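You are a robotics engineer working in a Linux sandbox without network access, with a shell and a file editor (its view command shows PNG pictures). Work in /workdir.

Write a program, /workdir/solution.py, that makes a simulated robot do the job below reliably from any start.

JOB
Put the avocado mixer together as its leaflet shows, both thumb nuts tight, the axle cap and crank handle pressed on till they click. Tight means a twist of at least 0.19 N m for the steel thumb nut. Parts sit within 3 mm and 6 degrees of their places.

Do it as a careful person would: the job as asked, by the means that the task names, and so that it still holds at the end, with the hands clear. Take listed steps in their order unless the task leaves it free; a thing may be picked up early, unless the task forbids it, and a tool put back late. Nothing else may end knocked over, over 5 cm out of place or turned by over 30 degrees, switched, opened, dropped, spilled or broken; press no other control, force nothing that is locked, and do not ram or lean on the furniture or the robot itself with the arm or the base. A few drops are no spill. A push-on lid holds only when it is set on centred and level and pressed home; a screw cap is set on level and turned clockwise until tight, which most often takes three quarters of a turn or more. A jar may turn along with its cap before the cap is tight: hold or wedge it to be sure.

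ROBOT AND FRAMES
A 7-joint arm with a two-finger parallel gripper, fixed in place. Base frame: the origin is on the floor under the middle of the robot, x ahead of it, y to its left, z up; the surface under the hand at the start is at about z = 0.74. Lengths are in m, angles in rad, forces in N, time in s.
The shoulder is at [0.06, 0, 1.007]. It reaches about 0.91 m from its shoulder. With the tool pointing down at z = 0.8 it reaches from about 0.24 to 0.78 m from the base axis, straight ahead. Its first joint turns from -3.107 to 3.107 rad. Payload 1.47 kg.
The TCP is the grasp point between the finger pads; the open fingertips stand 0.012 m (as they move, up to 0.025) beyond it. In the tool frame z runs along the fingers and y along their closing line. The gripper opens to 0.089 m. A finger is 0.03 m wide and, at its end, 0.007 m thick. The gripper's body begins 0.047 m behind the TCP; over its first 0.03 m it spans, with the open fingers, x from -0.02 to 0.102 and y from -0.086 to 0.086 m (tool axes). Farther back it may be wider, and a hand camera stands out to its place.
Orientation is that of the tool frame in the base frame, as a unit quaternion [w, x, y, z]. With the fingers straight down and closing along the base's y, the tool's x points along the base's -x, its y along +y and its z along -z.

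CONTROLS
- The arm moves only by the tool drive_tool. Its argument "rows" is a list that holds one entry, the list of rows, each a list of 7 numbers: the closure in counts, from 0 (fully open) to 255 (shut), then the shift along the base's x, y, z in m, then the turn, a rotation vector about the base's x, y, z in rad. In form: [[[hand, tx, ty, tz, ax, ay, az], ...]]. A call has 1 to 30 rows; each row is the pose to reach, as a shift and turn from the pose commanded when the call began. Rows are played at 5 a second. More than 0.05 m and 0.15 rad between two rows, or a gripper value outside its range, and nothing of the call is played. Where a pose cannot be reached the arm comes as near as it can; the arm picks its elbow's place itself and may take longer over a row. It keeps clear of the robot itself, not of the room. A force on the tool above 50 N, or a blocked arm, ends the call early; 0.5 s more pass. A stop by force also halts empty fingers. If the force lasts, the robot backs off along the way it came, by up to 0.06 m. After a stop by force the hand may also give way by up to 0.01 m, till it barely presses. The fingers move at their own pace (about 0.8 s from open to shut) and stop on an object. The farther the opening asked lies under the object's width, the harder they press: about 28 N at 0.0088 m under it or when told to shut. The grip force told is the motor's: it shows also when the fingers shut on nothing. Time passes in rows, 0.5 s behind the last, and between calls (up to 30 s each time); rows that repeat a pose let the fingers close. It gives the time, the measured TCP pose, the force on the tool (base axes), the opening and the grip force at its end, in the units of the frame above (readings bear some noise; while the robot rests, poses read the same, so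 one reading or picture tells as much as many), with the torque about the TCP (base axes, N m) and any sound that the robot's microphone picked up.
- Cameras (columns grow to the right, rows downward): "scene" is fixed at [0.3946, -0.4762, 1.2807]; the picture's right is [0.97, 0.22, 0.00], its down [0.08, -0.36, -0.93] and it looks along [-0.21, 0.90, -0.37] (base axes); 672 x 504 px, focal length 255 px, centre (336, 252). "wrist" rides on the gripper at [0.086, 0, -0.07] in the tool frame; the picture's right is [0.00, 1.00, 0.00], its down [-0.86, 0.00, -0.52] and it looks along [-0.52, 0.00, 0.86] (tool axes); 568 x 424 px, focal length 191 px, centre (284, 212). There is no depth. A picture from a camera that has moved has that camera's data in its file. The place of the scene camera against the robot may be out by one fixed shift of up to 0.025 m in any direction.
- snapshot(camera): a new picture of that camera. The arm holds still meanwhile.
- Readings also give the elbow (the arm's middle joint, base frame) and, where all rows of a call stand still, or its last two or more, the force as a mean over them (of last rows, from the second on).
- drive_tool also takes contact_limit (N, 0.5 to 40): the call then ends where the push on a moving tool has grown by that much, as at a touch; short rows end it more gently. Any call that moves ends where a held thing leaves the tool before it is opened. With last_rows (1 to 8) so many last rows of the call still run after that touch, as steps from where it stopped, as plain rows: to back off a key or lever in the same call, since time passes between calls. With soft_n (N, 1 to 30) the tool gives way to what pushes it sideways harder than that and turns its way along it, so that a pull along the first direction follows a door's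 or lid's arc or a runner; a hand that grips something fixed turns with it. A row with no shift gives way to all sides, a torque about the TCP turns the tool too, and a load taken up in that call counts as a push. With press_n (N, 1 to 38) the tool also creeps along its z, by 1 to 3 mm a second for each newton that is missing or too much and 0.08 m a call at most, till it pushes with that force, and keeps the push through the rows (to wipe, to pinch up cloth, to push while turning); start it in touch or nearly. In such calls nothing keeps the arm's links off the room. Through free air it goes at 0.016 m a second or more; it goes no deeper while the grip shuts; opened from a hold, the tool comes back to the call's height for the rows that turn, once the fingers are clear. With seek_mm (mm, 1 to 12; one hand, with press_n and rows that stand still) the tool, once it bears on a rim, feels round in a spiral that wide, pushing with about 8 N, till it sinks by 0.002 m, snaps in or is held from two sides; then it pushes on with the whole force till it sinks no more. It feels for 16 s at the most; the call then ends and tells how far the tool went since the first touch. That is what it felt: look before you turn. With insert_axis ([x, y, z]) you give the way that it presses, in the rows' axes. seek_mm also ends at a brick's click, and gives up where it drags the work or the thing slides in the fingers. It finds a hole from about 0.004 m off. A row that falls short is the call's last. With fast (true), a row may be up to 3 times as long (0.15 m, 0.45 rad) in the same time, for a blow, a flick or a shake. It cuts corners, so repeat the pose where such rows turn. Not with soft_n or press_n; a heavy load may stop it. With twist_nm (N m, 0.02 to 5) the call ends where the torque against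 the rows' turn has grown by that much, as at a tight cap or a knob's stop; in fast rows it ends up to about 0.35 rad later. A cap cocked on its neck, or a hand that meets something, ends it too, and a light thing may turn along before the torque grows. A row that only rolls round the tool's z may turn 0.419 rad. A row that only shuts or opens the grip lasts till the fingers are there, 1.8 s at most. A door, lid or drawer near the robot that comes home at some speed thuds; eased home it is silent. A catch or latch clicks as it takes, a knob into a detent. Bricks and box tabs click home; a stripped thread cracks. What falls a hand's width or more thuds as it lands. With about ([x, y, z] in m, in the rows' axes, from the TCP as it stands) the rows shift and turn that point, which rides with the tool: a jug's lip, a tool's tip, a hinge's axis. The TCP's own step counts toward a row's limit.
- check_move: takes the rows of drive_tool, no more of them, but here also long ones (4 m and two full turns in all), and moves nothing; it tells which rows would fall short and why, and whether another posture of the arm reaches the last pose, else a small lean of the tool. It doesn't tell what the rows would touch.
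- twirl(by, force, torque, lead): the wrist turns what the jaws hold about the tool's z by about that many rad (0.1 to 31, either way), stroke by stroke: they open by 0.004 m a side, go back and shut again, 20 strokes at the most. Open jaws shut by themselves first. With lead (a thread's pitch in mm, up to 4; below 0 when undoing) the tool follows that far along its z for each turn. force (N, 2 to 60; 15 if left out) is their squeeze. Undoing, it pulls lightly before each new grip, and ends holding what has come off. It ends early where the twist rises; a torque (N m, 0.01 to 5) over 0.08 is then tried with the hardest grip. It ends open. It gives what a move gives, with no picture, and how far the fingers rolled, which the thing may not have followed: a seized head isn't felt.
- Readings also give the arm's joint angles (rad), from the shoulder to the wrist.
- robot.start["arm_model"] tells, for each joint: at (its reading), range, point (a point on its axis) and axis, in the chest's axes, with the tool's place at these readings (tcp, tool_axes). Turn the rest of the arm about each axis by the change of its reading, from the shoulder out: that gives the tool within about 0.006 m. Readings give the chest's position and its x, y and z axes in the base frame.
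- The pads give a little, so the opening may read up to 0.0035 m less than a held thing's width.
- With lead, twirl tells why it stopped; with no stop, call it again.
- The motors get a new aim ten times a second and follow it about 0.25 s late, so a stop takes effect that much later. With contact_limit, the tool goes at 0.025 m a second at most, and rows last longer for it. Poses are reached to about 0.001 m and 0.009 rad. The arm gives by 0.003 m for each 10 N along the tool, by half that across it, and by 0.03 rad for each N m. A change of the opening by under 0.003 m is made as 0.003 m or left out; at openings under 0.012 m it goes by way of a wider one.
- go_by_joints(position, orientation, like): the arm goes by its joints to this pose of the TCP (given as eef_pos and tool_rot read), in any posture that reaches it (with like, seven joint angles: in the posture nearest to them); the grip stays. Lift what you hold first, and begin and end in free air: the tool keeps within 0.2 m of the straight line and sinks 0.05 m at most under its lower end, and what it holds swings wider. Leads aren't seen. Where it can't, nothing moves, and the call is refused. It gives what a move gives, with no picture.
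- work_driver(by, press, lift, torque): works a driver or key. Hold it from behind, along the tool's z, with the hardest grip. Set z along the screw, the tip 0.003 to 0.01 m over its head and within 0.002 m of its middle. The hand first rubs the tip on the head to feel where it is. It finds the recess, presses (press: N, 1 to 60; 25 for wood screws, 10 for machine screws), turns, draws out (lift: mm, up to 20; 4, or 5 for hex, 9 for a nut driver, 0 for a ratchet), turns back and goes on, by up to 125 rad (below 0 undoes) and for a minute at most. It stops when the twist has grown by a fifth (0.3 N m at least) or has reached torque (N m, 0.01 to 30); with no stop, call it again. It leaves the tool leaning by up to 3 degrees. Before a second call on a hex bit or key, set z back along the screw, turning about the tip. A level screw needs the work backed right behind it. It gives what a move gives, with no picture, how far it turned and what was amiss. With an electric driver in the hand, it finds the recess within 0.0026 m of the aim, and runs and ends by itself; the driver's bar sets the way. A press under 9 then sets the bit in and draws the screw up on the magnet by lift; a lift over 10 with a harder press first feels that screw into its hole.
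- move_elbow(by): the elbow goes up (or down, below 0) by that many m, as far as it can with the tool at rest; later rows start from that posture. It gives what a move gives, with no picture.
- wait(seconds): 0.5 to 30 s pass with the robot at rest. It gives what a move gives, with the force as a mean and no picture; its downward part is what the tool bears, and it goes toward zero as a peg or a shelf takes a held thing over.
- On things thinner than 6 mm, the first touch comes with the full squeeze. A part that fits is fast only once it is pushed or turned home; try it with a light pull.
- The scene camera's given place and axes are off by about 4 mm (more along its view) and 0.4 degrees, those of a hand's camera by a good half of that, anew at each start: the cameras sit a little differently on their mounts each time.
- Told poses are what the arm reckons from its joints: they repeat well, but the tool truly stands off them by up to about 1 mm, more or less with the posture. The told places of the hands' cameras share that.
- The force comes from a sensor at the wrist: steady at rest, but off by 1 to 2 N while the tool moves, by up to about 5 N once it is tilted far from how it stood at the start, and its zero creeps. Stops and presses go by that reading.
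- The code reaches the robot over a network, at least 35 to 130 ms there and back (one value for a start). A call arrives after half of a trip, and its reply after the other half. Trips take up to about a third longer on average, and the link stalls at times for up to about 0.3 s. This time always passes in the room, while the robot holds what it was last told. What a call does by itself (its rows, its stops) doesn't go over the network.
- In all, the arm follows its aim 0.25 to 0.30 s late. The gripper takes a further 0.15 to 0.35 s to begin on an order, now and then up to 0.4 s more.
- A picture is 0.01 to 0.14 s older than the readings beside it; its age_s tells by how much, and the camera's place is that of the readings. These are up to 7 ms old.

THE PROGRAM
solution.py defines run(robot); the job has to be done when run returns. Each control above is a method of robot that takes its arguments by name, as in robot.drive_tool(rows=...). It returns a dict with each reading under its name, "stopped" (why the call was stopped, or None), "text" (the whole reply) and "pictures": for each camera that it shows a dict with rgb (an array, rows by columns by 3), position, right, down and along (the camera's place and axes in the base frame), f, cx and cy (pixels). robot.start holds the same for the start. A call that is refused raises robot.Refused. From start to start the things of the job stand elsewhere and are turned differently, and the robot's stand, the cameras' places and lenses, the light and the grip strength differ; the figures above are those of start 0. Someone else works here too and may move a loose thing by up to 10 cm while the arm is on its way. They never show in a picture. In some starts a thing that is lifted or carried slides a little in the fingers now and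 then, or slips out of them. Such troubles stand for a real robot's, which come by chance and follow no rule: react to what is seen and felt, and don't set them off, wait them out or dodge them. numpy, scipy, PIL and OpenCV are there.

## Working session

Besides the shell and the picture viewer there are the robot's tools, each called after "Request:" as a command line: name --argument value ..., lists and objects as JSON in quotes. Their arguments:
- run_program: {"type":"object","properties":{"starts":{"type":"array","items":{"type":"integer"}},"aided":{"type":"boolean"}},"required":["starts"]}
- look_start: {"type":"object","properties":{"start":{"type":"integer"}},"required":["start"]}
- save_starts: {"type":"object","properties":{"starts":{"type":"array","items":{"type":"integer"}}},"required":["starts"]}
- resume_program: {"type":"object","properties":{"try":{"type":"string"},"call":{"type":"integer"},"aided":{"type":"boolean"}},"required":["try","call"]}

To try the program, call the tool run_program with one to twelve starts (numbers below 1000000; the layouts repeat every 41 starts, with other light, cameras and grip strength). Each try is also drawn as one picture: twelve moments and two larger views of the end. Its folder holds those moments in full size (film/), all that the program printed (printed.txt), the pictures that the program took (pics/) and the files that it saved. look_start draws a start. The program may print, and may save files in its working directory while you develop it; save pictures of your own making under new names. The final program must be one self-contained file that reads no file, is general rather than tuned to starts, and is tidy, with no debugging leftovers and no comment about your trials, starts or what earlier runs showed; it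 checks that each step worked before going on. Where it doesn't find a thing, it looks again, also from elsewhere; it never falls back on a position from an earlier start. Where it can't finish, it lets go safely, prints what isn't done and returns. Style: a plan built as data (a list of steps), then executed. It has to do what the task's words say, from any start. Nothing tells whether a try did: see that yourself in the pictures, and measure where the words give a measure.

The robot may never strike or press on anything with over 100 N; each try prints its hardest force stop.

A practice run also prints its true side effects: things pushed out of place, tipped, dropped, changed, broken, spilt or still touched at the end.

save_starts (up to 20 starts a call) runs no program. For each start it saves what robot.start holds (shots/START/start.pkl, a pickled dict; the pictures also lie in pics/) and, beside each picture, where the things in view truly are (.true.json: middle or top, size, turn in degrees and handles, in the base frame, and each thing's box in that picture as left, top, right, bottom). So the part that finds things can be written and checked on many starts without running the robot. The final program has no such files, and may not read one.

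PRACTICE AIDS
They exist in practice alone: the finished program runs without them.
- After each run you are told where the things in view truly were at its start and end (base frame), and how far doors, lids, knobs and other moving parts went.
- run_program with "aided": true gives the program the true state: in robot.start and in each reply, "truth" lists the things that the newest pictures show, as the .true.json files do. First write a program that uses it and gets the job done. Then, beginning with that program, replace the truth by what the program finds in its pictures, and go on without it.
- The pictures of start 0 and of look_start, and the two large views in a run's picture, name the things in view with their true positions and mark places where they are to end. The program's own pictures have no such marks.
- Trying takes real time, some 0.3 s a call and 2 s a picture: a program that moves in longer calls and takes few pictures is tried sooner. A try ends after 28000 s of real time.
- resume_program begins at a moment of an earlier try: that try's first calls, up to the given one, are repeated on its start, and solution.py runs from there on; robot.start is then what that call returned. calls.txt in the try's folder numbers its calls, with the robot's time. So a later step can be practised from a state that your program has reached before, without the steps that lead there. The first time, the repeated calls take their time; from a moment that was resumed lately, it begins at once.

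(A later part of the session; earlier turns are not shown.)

```bash
cd /workdir; ls; ls dev dev/src; wc -l dev/src/*
```

```text
dev
pics
runs
shots
solution.py
start0
dev:
build.py
cal0.pkl
d1.py
d2.py
devrun.py
dimfit.py
e1.py
e2.py
e3.py
e4.py
e5.py
e6.py
e7.py
e8.py
ed.py
ex1.py
fd.py
h1.py
homestat.py
lay.py
leaf.py
m1.py
motion0.py
p1.py
rank1.py
rank2.py
rl.py
seatstat.py
sm.py
src
t1.py
t_b.py
t_inner.py
t_mech.py
t_survey.py
tb.py
tf.py
tp.py
util.py
v1.py
v12.py
v2.py
v3.py
v4.py
v5.py
v6.py
v7.py
v8.py
v9.py
w1.py
w2.py
x_scan.py
x_scan2.py
x_wheel.py

dev/src:
10_base.py
20_shapes.py
25_parts.py
30_vision.py
35_finder.py
40_arm.py
45_relief.py
50_bench.py
55_pilot.py
60_eye.py
70_grasp.py
80_skills.py
90_plan.py
   122 dev/src/10_base.py
   117 dev/src/20_shapes.py
   171 dev/src/25_parts.py
   196 dev/src/30_vision.py
   219 dev/src/35_finder.py
   246 dev/src/40_arm.py
   121 dev/src/45_relief.py
   114 dev/src/50_bench.py
    53 dev/src/55_pilot.py
   257 dev/src/60_eye.py
   268 dev/src/70_grasp.py
   374 dev/src/80_skills.py
    63 dev/src/90_plan.py
  2321 total
Mast (scene camera's side) at (-.12,+-.16): wrist azimuth limited to 116 deg
```

```bash
cd /workdir/dev; cat src/70_grasp*
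```

```text
# ---------------------------------------------------------------- choosing grasps

PAD = 15
HIT = 10
MILD = (0, 8, -8, 16, -16, 24, -24)
STEEP = MILD + (34, -34, 45, -45, 55, -55)
ANY_PITCH = STEEP + tuple(sign * pitch for pitch in (40, 50, 70, 90, 110, 125, 135, 145, 180) for sign in (1, -1))
MOST_LEAN = 58 * DEG


@dataclass
class Grasp:
    """A tool pose in a part's frame, and the middle of the contact there. Grasps of one kind differ only in their direction."""
    grip: Grip
    tool: Pose
    contact: np.ndarray
    kind: tuple

    @property
    def width(self):
        return self.grip.width * MM

    @property
    def opened(self):
        return min(self.width + 12 * MM, FULL_OPENING)

    @property
    def eased(self):
        return max(self.width + 7 * MM, 14 * MM)


def cheapest(options, surcharge, enough):
    """Of (cost, option) pairs, the (total, result) with the least total. surcharge gives an option's
    further cost and its result; it is called for the cheap ones first, until enough of them were possible."""
    best, possible = (np.inf, None), 0
    for cost, option in sorted(options, key=lambda entry: entry[0]):
        if cost >= best[0] or possible >= enough:
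            break
        extra, result = surcharge(option)
        possible += extra < np.inf
        if cost + extra < best[0]:
            best = cost + extra, result
    return best


def pad_places(grip, pitch):
    """Ways to lay the pads on a grip's line at that pitch: (cost, z at which the line meets the pads' end,
    place along that end, z of the contact's middle)."""
    low, high = grip.span
    way = np.sign(np.cos(pitch))
    drift = way * np.sin(pitch)
    for depth, along in itertools.product((0, 1.5, 4, 8, -4), (0, 7, -7, 13, -13)):
        first, last = max(0, -depth), min((PAD - np.sign(drift) * along) / max(abs(drift), 1e-9), high - low - depth)
        middle = (first + last) / 2
        aside = abs(along + drift * middle)
        if last - first >= 4 and aside < 11.5 and (depth >= 0 or not grip.wall):
            z = low + depth if way > 0 else high - depth
            yield 5 / (last - first) - 5 / (high - low) + (aside / PAD) ** 2 + 0.03 * abs(depth), z, along, z + way * middle


def grasps(part, grips, pitches):
    """(cost, grasp) for the ways to take a part with the fingers closing about level."""
    for grip, pitch in itertools.product(grips, np.array(pitches) * DEG):
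        frame, places = Pose(R=lying(*grip.frame)), list(pad_places(grip, pitch))
        up = (part.pose @ frame).R[2]
        level = bearing(up) + 90 * DEG if grip.closings == ALL_ROUND and np.hypot(*up[:2]) > 0.05 else 0
        for closing in np.array(grip.closings) * DEG + level:
            tool = pointing_down(np.zeros(3), closing + 90 * DEG, pitch).turned(grip.wall * DEG * unit(np.cross(UP, [*grip.at, 0])))
            skew = abs(tool.R[:, 1] @ up)
            if skew < np.sin(32 * DEG) and tool.axis @ up < -np.cos(MOST_LEAN):
                for cost, z, along, middle in places:
                    tip = np.array([along * MM, 0, fingertip(grip.width * MM)])
                    pose = frame @ tool.shifted(np.array([*grip.at, z]) * MM - tool.R @ tip)
                    kind = tuple(np.round(pose.inverse()([UP, -UP]).ravel(), 4))
                    cost += min(abs(pitch) / (12 * DEG), 3) + 2 * (tool.axis @ up + 1) + grip.doubt
                    cost += 0 if grip.wall else 10 * skew + abs(grip.at[0]) / 20
                    yield cost, Grasp(grip, pose, frame(np.array([*grip.at, middle]) * MM), kind)


def fingers_pass(part, grasp):
    """Whether the fingers get straight down to a grasp without meeting the part itself."""
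    if grasp.grip.wall:
        return True
    fingers = grasp.tool(finger_skin(grasp.opened))
    points = np.vstack([grasp.tool(finger_skin(grasp.width + 4 * MM))] + [fingers + part.pose.R[2] * h * MM for h in (5, 11, 18, 26, 35)])
    points = points[np.linalg.norm(points - part.shape.middle, axis=1) < part.shape.size + 2 * MM]
    return not len(points) or part.shape.distance(points).min() > 0.9 * MM


def awkwardness(tool, skin, relief, lift):
    """What speaks against a tool pose from which the hand has to rise by lift; infinite if it is ruled out."""
    if not (reachable(tool) and reachable(tool.shifted(UP * lift))):
        return np.inf
    crowding = relief.crowding(np.vstack([tool(skin), forearm_skin(tool)]) - UP * MM)
    strain = float(ramp(stretch(tool.shifted(UP * lift)), ARM_REACH - 0.02, ARM_REACH) + 2 * ramp(standoff(tool), 0.24, ARM_NEAR)
                   + 2 * ramp(abs(wrist_turn(tool)), 2.0, WRIST_RANGE))
    return crowding + strain + 0.1 * abs(wrist_turn(tool)) if crowding < HIT else np.inf


class Planner:
    """Finds a grasp that suits a part both where it lies and where it is to go."""

    def __init__(self, bench):
        self.bench = bench

    def plan(self, part, grips, pitches, places, lift, any_turn):
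        """The cost and the best (grasp, tool pose at the destination), or None. places(grasp) lists (cost, tool pose) there.
        any_turn: it doesn't matter how the part is turned about its axis there."""
        relief, known = self.bench.relief(part), {}

        def surcharge(grasp):
            tool = part.pose @ grasp.tool
            if not reachable(tool) or (any_turn and known.get(grasp.kind, (0,))[0] == np.inf):
                return np.inf, None
            cost = awkwardness(tool, hand_skin(grasp.width, grasp.opened), relief, 0.035)
            if cost == np.inf or not fingers_pass(part, grasp):
                return np.inf, None
            cost += sum(3 for failed in part.failed if tool.angle_to(failed) < 25 * DEG)
            if not (any_turn and grasp.kind in known):
                skin = hand_skin(grasp.width, grasp.eased)
                known[grasp.kind] = cheapest(places(grasp), lambda there: (awkwardness(there, skin, relief, lift), there), 30)
            return cost + known[grasp.kind][0], (grasp, known[grasp.kind][1])

        best = cheapest(grasps(part, grips, pitches), surcharge, 60)
        log("   plan", part.name, len(pitches), "%.1f" % best[0], *(["pitch %.0f" % (np.arctan2(best[1][0].tool.R[2, 0], -best[1][0].tool.R[2, 2]) / DEG), best[1][0].grip.width, (best[1][0].contact / MM).round(1), "roll %.0f %.0f" % (wrist_turn(part.pose @ best[1][0].tool) / DEG, wrist_turn(best[1][1]) / DEG)] if best[1] else []))  #D
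        return best

    def to_seat(self, part, seat, entry, pitches):
        """A plan to bring a part straight down on its seat, turned any way that its symmetry allows."""
        relief, skin = self.bench.relief(part), seat(part.bulk.skin)
        inward = -heading(azimuth(seat.p))
        lift = max(entry, *(relief.depth(relief.exact, skin + inward * gap) for gap in (0.02, 0.04, 0.06))) + 10 * MM
        seats = [seat @ upright(np.zeros(3), yaw) for yaw in np.arange(0, FULL - 0.01, part.period or 15 * DEG)]
        return self.plan(part, part.grips, pitches, lambda grasp: [(0, turned @ grasp.tool) for turned in seats], lift, not part.period)[1]

    def free_spots(self, part, near):
        """Bare spots within easy reach, in various turns, on which a part can be set down: (cost, further cost
        of taking it up again aslant if it lies with its top along the spot's x, pose of the spot)."""
        room, places, relief = self.bench.room(part), WORLD.places(), self.bench.relief(part)
        corners = part.bulk.corners - part.bulk.middle
        spare = room - (corners[:, 1] if is_bar(part) else np.hypot(*corners[:, :2].T)).max()
        reach = np.linalg.norm((places - SHOULDER)[..., :2], axis=-1)
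        cost = 3 * np.linalg.norm(places - flat(near), axis=-1) + 2 * ramp(spare, 0.06, 0.005) + 2 * ramp(reach, 0.6, 0.68)
        cost += 3 * self.bench.behind_stand(places)
        cost[(spare < 5 * MM) | (reach < 0.36) | (reach > 0.68)] = np.inf
        aslant, skin, spots = pointing_down((0.02, 0, 0.03), HALF, 54 * DEG), hand_skin(40 * MM), []
        while len(spots) < 7 * 12 and cost.min() < np.inf:
            cell = np.unravel_index(np.argmin(cost), cost.shape)
            for yaw in np.arange(12) * 30 * DEG:
                spot = upright(at_height(places[cell], TABLE), yaw)
                if not is_bar(part) or WORLD.read(room, spot(part.bulk.skin)).min() > 8 * MM:
                    spots.append((float(cost[cell]), min(awkwardness(spot @ aslant, skin, relief, 0.035), 20), spot))
            cost[WORLD.around(places[cell], 0.06)] = np.inf
        return spots

    @staticmethod
    def rests_on(part, grasp, spots, rest):
        """(cost, tool pose) for setting a grasped part on these spots in that way of lying, from a little height if need be."""
        turns = [turn(grasp.tool.R[:, 1] * sign * rest[1] * DEG) for sign in (1, -1)]
        if part.period > HEX or any(grasp.grip.frame):
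            turns = [lying(*rest)]
        pose = Pose(R=min(turns, key=lambda rotation: rotation[2] @ grasp.tool.axis))
        standing = pose.tilt < 25 * DEG
        pose = pose.turned(UP * (0 if standing else -bearing(pose.axis)))
        tool = pose.shifted(-at_height(pose(part.shape.middle), pose(part.shape.corners)[:, 2].min())) @ grasp.tool
        drop = max(0, 1.5 * MM - tool(hand_skin(grasp.width, grasp.opened))[:, 2].min())
        if drop > (7 if standing else 13) * MM or tool.axis[2] > -np.cos(MOST_LEAN) or abs(tool.R[2, 1]) > 0.35:
            return []
        return [(cost + 0.5 * drop / MM + (0 if standing else again), spot @ tool.shifted(UP * drop)) for cost, again, spot in spots]

    def to_table(self, part, limit):
        """A plan to set a part down within easy reach, as upright as one move under that cost can make it."""
        spots, options = self.free_spots(part, part.middle), []
        for rest in sorted(part.rests, key=lambda angles: np.hypot(*angles)):
            options.append(self.plan(part, [*part.grips, *part.spare], ANY_PITCH,
                                     lambda grasp: self.rests_on(part, grasp, spots, rest), 0.04, part.period <= HEX))
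            if options[-1][0] < limit:
                break
        return min(options, key=lambda option: option[0])[1]

    def out_of_hand(self, part, grasp, near):
        """A tool pose in which the part in the fingers can be set down, or None."""
        relief, skin, spots = self.bench.relief(), hand_skin(grasp.width, grasp.opened), self.free_spots(part, near)
        places = [(cost + np.hypot(*rest) / 20, tool) for rest in part.rests for cost, tool in self.rests_on(part, grasp, spots, rest)]
        return cheapest(places, lambda tool: (awkwardness(tool, skin, relief, 0.04), tool), 30)[1]

    def to_press(self, point, opening):
        """A tool pose with the fingertips on a point, or None."""
        relief, skin, options = self.bench.relief(), hand_skin(opening), []
        for roll, pitch in itertools.product(range(-120, 121, 15), (0, 10, 20, 30)):
            tool = pointing_down(np.zeros(3), azimuth(point) + roll * DEG, pitch * DEG)
            options.append((pitch / 4, tool.shifted(point - tool((-PAD * MM if pitch else 0, 0, fingertip(opening))))))
        return cheapest(options, lambda tool: (awkwardness(tool.shifted(UP * 3 * MM), skin, relief, 0.03), tool), 40)[1]

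    def to_screw(self, nut):
        """The first tool pose and the angle of the longest clockwise stroke that there is room for, or None."""
        relief, grip, strokes = self.bench.relief(nut), nut.grips[0], []
        skin, seat = hand_skin(grip.width * MM, (grip.width + 7) * MM), self.bench.stand.pose(nut.seat.p)
        for pitch in (0, 10, 20, 28, 36):
            tool = pointing_down(np.zeros(3), 0, pitch * DEG)
            tool = tool.shifted(UP * 4.5 * MM - tool((-min(pitch / 2.5, 11) * MM, 0, fingertip(grip.width * MM))))
            tool = tool.shifted(UP * (4.5 * MM - tool(finger_skin(grip.width * MM))[:, 2].min()))
            tools = [upright(seat, azimuth(seat) + roll * DEG) @ tool for roll in range(130, -131, -5)]
            free = [reachable(pose.shifted(UP * 0.02)) and relief.depth(relief.near, pose(skin)) < 0 for pose in tools]
            for clear, run in itertools.groupby(range(len(tools)), free.__getitem__):
                run = list(run)
                if clear and len(run) > 6:
                    strokes.append((min(len(run), 16) - pitch / 4 + len(run) / 100, tools[run[0]], (len(run) - 1) * 5 * DEG))
        return max(strokes, key=lambda stroke: stroke[0])[1:] if strokes else None


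# ---------------------------------------------------------------- bringing the stand within reach

EASY_REACH = 0.64
TRAIL = 0.21
PULL = 0.015


def post_of(pose, side):
    return pose(side * POST * MM * EX)


def overreach(pose):
    """How far the posts stand beyond easy reach; the farther one counts most."""
    return float(np.sort([max(0, radius(post_of(pose, side)) - EASY_REACH) for side in (1, -1)]) @ (0.4, 1))


def trailed(pose, side, shift):
    """The stand's pose after a short pull at one of its posts, which it follows like a trailer."""
    axis = unit(TRAIL * side * pose.R[:, 0] + shift)
    return upright(post_of(pose, side) + shift - POST * MM * axis, bearing(side * axis))


def plan_pulls(bench):
    """The (side, direction) of the pulls that bring both posts as near as the room on the table allows."""
    start, room = bench.stand.pose, bench.room(bench.stand)
    outline = along_ring(bench.stand.shape.blocks[0].low, 8 * MM)[0]
    least = min(7 * MM, WORLD.read(room, start(outline)).min())
    beam = [(overreach(start), 0, start, [])]
    best = (overreach(start) - 8 * MM, [])
    for _ in range(20):
        grown = {}
        for (_, effort, pose, moves), side, angle in itertools.product(beam, (1, -1), np.arange(12) * 30 * DEG):
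            new = trailed(pose, side, PULL * heading(angle))
            if radius(post_of(pose, side)) < 0.79 and WORLD.read(room, new(outline)).min() >= least:
                same = moves and moves[-1][0] == side and abs(wrap(moves[-1][1] - angle)) < 40 * DEG
                spent = effort + (0.7 if same else 3.5) * MM
                entry = (overreach(new) + spent, spent, new, moves + [(side, angle)])
                key = (*np.round(new.p[:2] / 0.009), round(new.yaw / (4 * DEG)))
                grown[key] = min(grown.get(key, entry), entry, key=lambda option: option[0])
        beam = sorted(grown.values(), key=lambda option: option[0])[:50]
        if beam and beam[0][0] < best[0]:
            best = beam[0][0], beam[0][3]
    return best[1]


def pulling_pose(bench, side, shift):
    """A tool pose that holds a post for a pull, with the pads across the pull where the reach allows; or None."""
    post, relief, skin = post_of(bench.stand.pose, side), bench.relief(), hand_skin(30 * MM)
    options = []
    for roll, pitch in itertools.product(range(-105, 106, 15), (0, 10, 20, 30, 38)):
        tool = pointing_down(np.zeros(3), azimuth(post) + roll * DEG, pitch * DEG)
        tool = tool.shifted(post + UP * 0.13 - tool((-pitch / 3.5 * MM, 0, fingertip(8 * MM))))
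        options.append((pitch / 15 + 2 * abs(heading(azimuth(post) + roll * DEG) @ unit(shift)), tool))
    return cheapest(options, lambda tool: (awkwardness(tool, skin, relief, 0.065) if reachable(tool.shifted(shift + UP * 0.065))
                                           else np.inf, tool), 40)[1]
```

```bash
cd /workdir/dev; cat src/80_skills* src/90_plan*
```

```text
# ---------------------------------------------------------------- doing the steps

SEATED = 1.5 * MM
THREAD = 1.1 * MM
SNUG, TIGHT = 0.11, 0.23
TWISTS = [(angle * DEG, np.zeros(3)) for angle in (7, -7, 14, -14, 21, -21, 28, -28, 0)]
HOPS = [(0, shift) for shift in (*circle(1.4, 0, count=6), *circle(2.8, 0, count=10), np.zeros(3))]


@dataclass
class Step:
    """A part goes straight down to a place (mm) on another. It first meets that part entry mm above the place.
    yaw: its turn (deg) on the stand; keyed: it has to match the hexagon that it goes on.
    finish: the Fitter's method that brings it home, from up to short mm above its place."""
    part: str
    onto: str
    place: tuple
    entry: float
    yaw: float = 0
    keyed: bool = False
    finish: str = None
    short: float = 0


class Fitter:
    """Carries out the steps."""

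    def __init__(self, robot):
        self.arm, self.bench = Arm(robot), Bench()
        self.pilot, self.planner = Pilot(self.arm, self.bench), Planner(self.bench)
        self.eye = Eye(self.pilot)
        self.spin = 0

    def prepare(self):
        """Finds everything and brings the stand within reach, with its crank end to the robot."""
        arm, eye, stand = self.arm, self.eye, self.bench.stand
        arm.move(arm.aim.at(max(arm.aim.p[2], SURVEY_HEIGHT)))
        arm.unwind(1.0)
        eye.find_stand()
        eye.take_stock()
        eye.calibrate()
        eye.inspect(reach=8 * MM)
        self.draw_near()
        if abs(wrap(stand.pose.yaw - azimuth(stand.pose.p) + 150 * DEG)) > 90 * DEG:
            stand.pose = stand.pose.turned(UP * HALF)

    def draw_near(self):
        for _ in range(9):
            pulls = plan_pulls(self.bench) if overreach(self.bench.stand.pose) > 15 * MM else []
            log("pulls", "%.0f" % (overreach(self.bench.stand.pose) / MM), [(side, round(angle / DEG)) for side, angle in pulls])  #D
            if not (pulls and self.drag(pulls)):
                return

    def drag(self, pulls):
        """Makes the first few pulls at the stand. Returns whether a post could be held for them."""
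        arm, stand, (side, first) = self.arm, self.bench.stand, pulls[0]
        shifts = [PULL * heading(angle) for _, angle in
                  itertools.takewhile(lambda pull: pull[0] == side and abs(wrap(pull[1] - first)) < 70 * DEG, pulls[:4])]
        tool = pulling_pose(self.bench, side, sum(shifts))
        if not tool:
            return False
        arm.order_opening(30 * MM)
        self.pilot.go_over(tool)
        if self.pilot.descend(tool, 5):
            arm.set_opening(0)
            zero, start = arm.rest(), arm.here.p
            path = [tool.shifted(shift) for shift in np.cumsum(shifts, 0)]
            arm.touch(path[-1], 20, path[:-1])
            log("   dragged", arm.force.round(1), arm.reply["ft_torque"], arm.stop[:40], "w %.1f" % (arm.opening / MM))  #D
            arm.push(0, zero)
            log("   DRAG", side, stand.pose.p[:2].round(4), "%.1f" % (stand.pose.yaw / DEG), (arm.here.p - start)[:2].round(4), "tool %.0f" % (lean_of(tool)[1] / DEG))  #D
            for _ in range(4):
                self.bench.move_stand(trailed(stand.pose, side, flat(arm.here.p - start) / 4))
            arm.set_opening(30 * MM)
        arm.lift(0.065)
        self.eye.inspect(reach=20 * MM)
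        log("   DRAGGED", stand.pose.p[:2].round(4), "%.1f" % (stand.pose.yaw / DEG))  #D
        return True

    def pick(self, part, grasp):
        arm, pilot, tool = self.arm, self.pilot, part.pose @ grasp.tool
        arm.order_opening(grasp.opened)
        pilot.go_over(tool)
        if not self.eye.still_there(part):
            raise Trouble("it has been moved")
        part.failed.append(tool)
        if not pilot.descend(tool, 5) and np.linalg.norm(arm.here.p - tool.p) > 2.5 * MM:
            raise Trouble("the fingers met something on their way down")
        miss = (tool.p - arm.here.p) @ tool.R * (1, 0, 1)
        arm.set_opening(0)
        log("   picked w %.1f" % (arm.opening / MM), (miss / MM).round(1), arm.force.round(1))  #D
        if not max(grasp.width - 4 * MM, 2 * MM) < arm.opening < grasp.width + 3 * MM:
            if arm.opening < 1.5 * MM:
                part.absent, part.pose = [part.middle], None
            arm.set_opening(grasp.opened)
            raise Trouble("the fingers did not close on it as they should")
        pilot.carry(part, grasp, grasp.tool.inverse().shifted(miss))
        part.pose, part.handled, arm.clicked = None, True, False
        if not arm.lift(0.028):
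            raise Trouble("it does not come up")
        part.failed.pop()

    def let_go(self, opening):
        """Opens the fingers, and notes the part where it was."""
        part = self.pilot.part
        part.pose = self.arm.here @ self.pilot.hold
        part.last_seen = part.middle
        self.pilot.carry(None)
        self.arm.set_opening(opening)

    def put_down(self, tool):
        """Sets the part in the fingers on the table, with the tool in that pose or higher."""
        grasp = self.pilot.grasp
        self.pilot.go_over(tool)
        self.pilot.descend(tool.shifted(-UP * 0.7 * MM), 4)
        self.let_go(grasp.opened)
        self.arm.lift(0.03)

    def barred_parts(self):
        """The parts that will be hard to get at once the mixer has grown: small ones far behind it, and bars close beside it."""
        bench = self.bench
        return [part for part in bench.known() if part.spare and (
            np.linalg.norm(part.middle - bench.stand.pose.p) < 0.105 if is_bar(part)
            else radius(part.middle) > 0.66 and bench.behind_stand(part.middle))]

    def bring_forward(self, part):
        self.eye.locate(part)
        plan = self.planner.to_table(part, HIT)
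        if plan:
            self.pick(part, plan[0])
            self.put_down(plan[1])

    def fetch(self, part, step):
        """Picks a part up for its step, first setting it upright or nearer if need be. Returns the turn that it will have on its seat."""
        for moves in range(5):
            self.eye.locate(part)
            seat = self.seat_for(step)[0]
            plan = self.planner.to_seat(part, seat, step.entry * MM, MILD)
            if not plan and (part.home or (moves and part.pose.tilt < 25 * DEG)):
                plan = self.planner.to_seat(part, seat, step.entry * MM, STEEP)
            detour = None if plan or part.home else self.planner.to_table(part, np.inf if moves else HIT)
            plan = plan or detour or self.planner.to_seat(part, seat, step.entry * MM, STEEP)
            if not plan:
                break
            grasp, tool = plan
            self.pick(part, grasp)
            if not detour:
                return wrap((tool @ grasp.tool.inverse()).yaw - seat.yaw)
            self.put_down(tool)
        raise Trouble("there is no way to take it to its place")

    def seat_for(self, step, spin=0.0):
        """A part's pose on its seat, and how far to the side of that its way down begins."""
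        stand, onto, place = self.bench.stand, self.bench.parts[step.onto], np.array(step.place) * MM
        point = at_height(onto.pose(place), stand.pose((onto.seat or Pose())(place))[2])
        yaw = stand.pose.yaw + step.yaw * DEG
        yaw += wrap(onto.pose.yaw - yaw, HEX) if step.keyed else 0
        return upright(point, yaw + spin), flat(onto.pose.axis) * step.entry * MM

    def bring(self, step):
        """Takes the part in the fingers over its seat and lowers it. Returns how high it is left, or None if it met nothing."""
        pilot, eye = self.pilot, self.eye
        for look in range(2):
            seat, lead = self.seat_for(step, self.spin)
            pilot.go_over((seat @ pilot.hold.inverse()).shifted(lead + UP * (step.entry + 6) * MM))
            if eye.stand_stayed(eye.check_hold()) or look:
                break
            eye.inspect()
        return self.lower(step, seat @ pilot.hold.inverse(), lead)

    def lower(self, step, goal, lead):
        arm, entry, enough = self.arm, step.entry * MM, SEATED + step.short * MM

        def gap():
            return arm.here.p[2] - goal.p[2]

        def misses(pose, via=()):
            return arm.touch(pose.at(goal.p[2] - 9 * MM), 6, via) and (arm.force - zero)[2] < 2.5

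        self.pilot.descend(goal.shifted(lead + UP * (entry + 5 * MM)), 6)
        zero = arm.rest()
        missed = misses(goal, [goal.shifted(lead + UP * max(entry - 3 * MM, 0))])
        remedies = [TWISTS] * step.keyed + [HOPS, None]
        for _ in range(12):
            log("   gap %.1f" % (gap() / MM), ((arm.here.p - goal.p)[:2] / MM).round(1), (arm.force - zero).round(1), "clicked" * arm.clicked)  #D
            if missed or gap() < enough:
                break
            before = gap()
            for _ in range(2):
                arm.push(10, zero)
            if before - gap() < 0.8 * MM:
                if not remedies:
                    break
                self.probe(remedies.pop(0), zero, min(2.5 * MM, gap() - enough + 0.5 * MM))
            missed = gap() > enough and misses(arm.aim)
        if np.linalg.norm(arm.force - zero) > 3:
            arm.push(1, zero)
        return None if missed else gap()

    def probe(self, offsets, zero, drop):
        """Sets the part down anew at these (turn, shift) offsets till it drops by that much. Without any, the arm feels round by itself."""
        arm = self.arm
        if not offsets:
            return self.seek(zero)
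        level = arm.here.p[2]
        arm.push(0, zero)
        start, axis = arm.aim.at(level), (arm.here @ self.pilot.hold).p
        for angle, shift in offsets:
            tried = start.turned(UP * angle, axis).shifted(shift)
            if reachable(tried):
                arm.play(through([arm.aim, arm.aim.at(level + 2 * MM), tried.shifted(UP * 2 * MM)]))
                arm.touch(tried.shifted(-UP * 8 * MM), 6)
                log("   twist", round(angle / DEG), (shift[:2] / MM).round(1), "%.1f" % ((arm.here.p[2] - start.p[2]) / MM))  #D
                if arm.here.p[2] < level - drop:
                    return

    def seek(self, zero):
        self.arm.push(3, zero)
        self.arm.play([self.arm.aim] * 5, press_n=10, seek_mm=4, insert_axis=[0, 0, -1])
        log("   seek", self.arm.stop[:70])  #D
        self.arm.push(3, zero)

    def press(self, part, opening, till_click=False):
        """Presses a part down with the fingertips till it is home or clicks. Returns whether it did."""
        arm, home = self.arm, self.bench.stand.pose(part.seat(part.shape.peak))
        arm.lift(0.02)
        tool = self.planner.to_press(at_height(home, part.top[2]), opening)
        if not tool:
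            raise Trouble("there is no room to press it home")
        arm.set_opening(opening)
        self.pilot.go_over(tool)
        self.pilot.descend(tool.shifted(UP * 5 * MM), 6)
        zero, force, done = arm.rest(), 14, False
        arm.touch(tool.shifted(-UP * 15 * MM), 5)
        for _ in range(30):
            before = arm.here.p[2]
            arm.push(force, zero)
            gap = arm.here.p[2] - tool.p[2] + part.top[2] - home[2]
            log("   press", force, "gap %.1f" % (gap / MM), (arm.force - zero).round(1), "clicked" * arm.clicked)  #D
            stalled = before - arm.here.p[2] < 0.4 * MM and (arm.force - zero)[2] > force - 4
            done = arm.clicked if till_click else stalled and gap < 0.3 * MM
            if done or (stalled and force > 40):
                break
            force += 7 * stalled
        arm.push(0, zero)
        part.pose = self.bench.stand.pose @ part.seat
        return done

    def press_in(self, part):
        self.press(part, 13.5 * MM)

    def click_on(self, part):
        part.fast = self.arm.clicked or self.press(part, 0, till_click=True)
        if not part.fast:
            raise Trouble("it did not click")

    def screw_on(self, nut):
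        """Turns a nut down in strokes, each as long as there is room for, and tightens it."""
        arm, stroke = self.arm, self.planner.to_screw(nut)
        if not stroke:
            raise Trouble("there is no room to turn it")
        (start, angle), axis = stroke, self.bench.stand.pose(nut.seat.p)
        opened, swing = (nut.grips[0].width + 7) * MM, 0.35 if start.axis[2] < -0.999 else 0.14
        log("   stroke %.0f from %.0f lean %.0f" % (angle / DEG, wrist_turn(start) / DEG, 180 - start.tilt / DEG))  #D

        def strokes(first, last, step, sink=0.0):
            angles = np.linspace(first, last, int(np.ceil(abs(last - first) / step)) + 1)[1:]
            return [start.turned(-UP * a, axis).shifted(-UP * sink * (0.6 + a / FULL)) for a in angles]

        def grip():
            arm.set_opening(0)
            if arm.opening < 22 * MM:
                raise Trouble("it is not on its post")

        def go_back(gone):
            arm.set_opening(opened)
            arm.follow(line(arm.aim, start.turned(-UP * gone, axis)) + strokes(gone, 0, swing))

        def run_down():
            """A quick stroke. Returns whether the torque stopped it."""
            grip()
            arm.play(strokes(0, angle, swing, THREAD), twist_nm=SNUG)
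            gone, stopped = wrap(lean_of(start)[1] - lean_of(arm.aim)[1] - angle / 2) + angle / 2, "torque" in arm.stop
            log("   turn %.0f" % (gone / DEG), stopped, arm.torque[2], arm.force.round(1))  #D
            go_back(gone)
            return stopped

        def tighten():
            """A slow stroke, in which the fingers slip in the end. Returns the torque that the nut bore before that."""
            by, zero, torques = min(angle, 56 * DEG), arm.torque[2], []
            grip()
            for pose in strokes(0, by, 7 * DEG, THREAD):
                arm.play([pose])
                torques.append(arm.torque[2] - zero)
            log("   tighten", zero, np.round(torques, 2))  #D
            go_back(by)
            return max(torques[:-2])

        arm.lift(0.015)
        self.pilot.go_over(start)
        if not self.pilot.descend(start, 5):
            raise Trouble("the fingers met something beside it")
        zero = arm.rest()
        grip()
        centring = flat(arm.rest() - zero) / SIDE_STIFFNESS
        start, axis = start.shifted(centring), axis + centring
        for _ in range(int(9 * FULL / angle)):
            if run_down() and any(tighten() > TIGHT for _ in range(2)):
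                nut.pose, nut.fast = self.bench.stand.pose @ nut.seat, True
                return
        raise Trouble("it does not get tight")

    def place(self, part, step):
        """Takes a part to its seat and lets it go there; one that sticks is lifted off and tried again."""
        if self.pilot.part is not part:
            self.spin = self.fetch(part, step)
        for last in (False, False, True):
            gap = self.bring(step)
            if gap is not None and gap < max(SEATED + step.short * MM, last * (step.entry - 3) * MM):
                self.let_go(self.pilot.grasp.eased)
                part.seat = self.bench.stand.pose.inverse() @ upright(self.seat_for(step)[0].p, part.pose.yaw)
                return
            self.arm.lift((step.entry + 8) * MM - (gap or 0))
            self.eye.inspect(self.bench.stand.pose.inverse()(self.seat_for(step)[0].p)[0], 5 * MM)
        raise Trouble("it does not go on")

    def sits(self, part, seat, short=0.0):
        """Whether a part is on a seat, given in the stand's frame, by feel or else by sight. Notes the outcome."""
        stand = self.bench.stand
        views = self.eye.inspect(0.7 * seat.p[0])
        guide = part.seat and part.name in GUIDES and part.pose
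        pose = upright(stand.pose(seat.p), (guide or stand.pose @ seat).yaw)
        part.seat = seat if part.fast or self.eye.seated(part, pose, views, short) else None
        if part.seat:
            part.pose = guide or pose
        return bool(part.seat)

    def fit(self, step):
        """Does one step and checks it. A part that was let go or lost over the stand in an earlier try may be in place."""
        part, stand = self.bench.parts[step.part], self.bench.stand
        if not (part.fast or self.pilot.part) and part.last_seen is not None and self.bench.over_stand(part.last_seen):
            if self.sits(part, part.seat or stand.pose.inverse() @ self.seat_for(step)[0], step.short * MM) and not step.finish:
                return
        if step.part == "gear deck" and not (part.seat or self.pilot.part):
            self.draw_near()
        if not part.seat:
            self.place(part, step)
        if step.finish and not part.fast:
            getattr(self, step.finish)(part)
        self.arm.lift(0.025)
        if not self.sits(part, part.seat):
            raise Trouble("it does not sit in its place")

    def recover(self):
        """Frees the hand after a trouble: a part that is still held is set down on a bare spot, or else where it came from."""
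        arm, pilot, part = self.arm, self.pilot, self.pilot.part
        if part and not arm.held_width:
            part.last_seen = (arm.here @ pilot.hold)(part.shape.middle)
            if np.linalg.norm(flat(part.last_seen - pilot.source(part.shape.middle))) < 0.02:
                part.pose = pilot.source
            pilot.carry(None)
        elif part:
            arm.lift(0.02)
            self.put_down(self.planner.out_of_hand(part, pilot.grasp, arm.here.p) or pilot.source @ pilot.grasp.tool)
        arm.lift(0.02)

    def withdraw(self):
        """Takes the empty hand up and back from the mixer."""
        self.recover()
        outward = azimuth(self.arm.aim.p)
        rest = pointing_down(at_height(SHOULDER + 0.38 * heading(outward), SURVEY_HEIGHT), outward)
        self.pilot.go_over(within_reach(rest), down=True)


# ---------------------------------------------------------------- the leaflet

PLAN = [
    Step("bowl", "stand", (0, 0, 10), 4),
    Step("paddle", "stand", (0, 0, 14), 22),
    Step("splash guard", "paddle", (0, 0, 66), 74),
    Step("gear deck", "stand", (0, 0, 112), 70),
    Step("bushing", "paddle", (0, 0, 100), 40, finish="press_in", short=7.5),
    Step("short axle", "gear deck", (32, 0, 2), 10),
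    Step("crank axle", "gear deck", (64, 0, 1.5), 10),
    Step("small gear", "paddle", (0, 0, 118), 22, keyed=True),
    Step("double gear", "short axle", (0, 0, 10), 43),
    Step("drive gear", "crank axle", (0, 0, 10.5), 81, keyed=True),
    Step("first sleeve", "stand", (-POST, 0, 124), 58),
    Step("second sleeve", "stand", (POST, 0, 124), 58),
    Step("top plate", "stand", (0, 0, 162), 43),
    Step("first nut", "stand", (-POST, 0, 168), 14, finish="screw_on", short=7),
    Step("second nut", "stand", (POST, 0, 168), 14, finish="screw_on", short=7),
    Step("crank arm", "crank axle", (0, 0, 54.5), 37, yaw=180, keyed=True),
    Step("handle", "crank arm", (52, 0, 25.5), 16.5, finish="click_on", short=6),
    Step("cap", "crank axle", (0, 0, 80.5), 10.5, finish="click_on", short=4),
]
TRIES = 5


def attempt(fitter, action, *arguments):
    """Tries an action a few times, freeing the hand after each trouble. Returns the last trouble, or None."""
    for _ in range(TRIES):
        try:
            return action(*arguments)
        except (Trouble, fitter.arm.robot.Refused) as error:
            trouble = error
            log("  TROUBLE", error)  #D
        for _ in range(2):
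            try:
                fitter.recover()
                break
            except (Trouble, fitter.arm.robot.Refused):
                log("  TROUBLE in recover")  #D
                continue
    return trouble


def run(robot):
    fitter = Fitter(robot)
    left = list(PLAN)
    trouble = None if dev_resume(fitter, left) else attempt(fitter, fitter.prepare)  #D
    trouble = attempt(fitter, fitter.prepare)  #F
    for part in [] if trouble else fitter.barred_parts():
        attempt(fitter, fitter.bring_forward, part)
    while left and not trouble:
        dev_step(fitter, left)  #D
        trouble = attempt(fitter, fitter.fit, left[0])
        if not trouble:
            left.pop(0)
    attempt(fitter, fitter.withdraw)
    dev_end(fitter)  #D
    if left:
        print(f"Stopped at the {left[0].part}: {trouble}. Not fitted: {', '.join(step.part for step in left)}.")
    else:
        print("The mixer is put together.")
```

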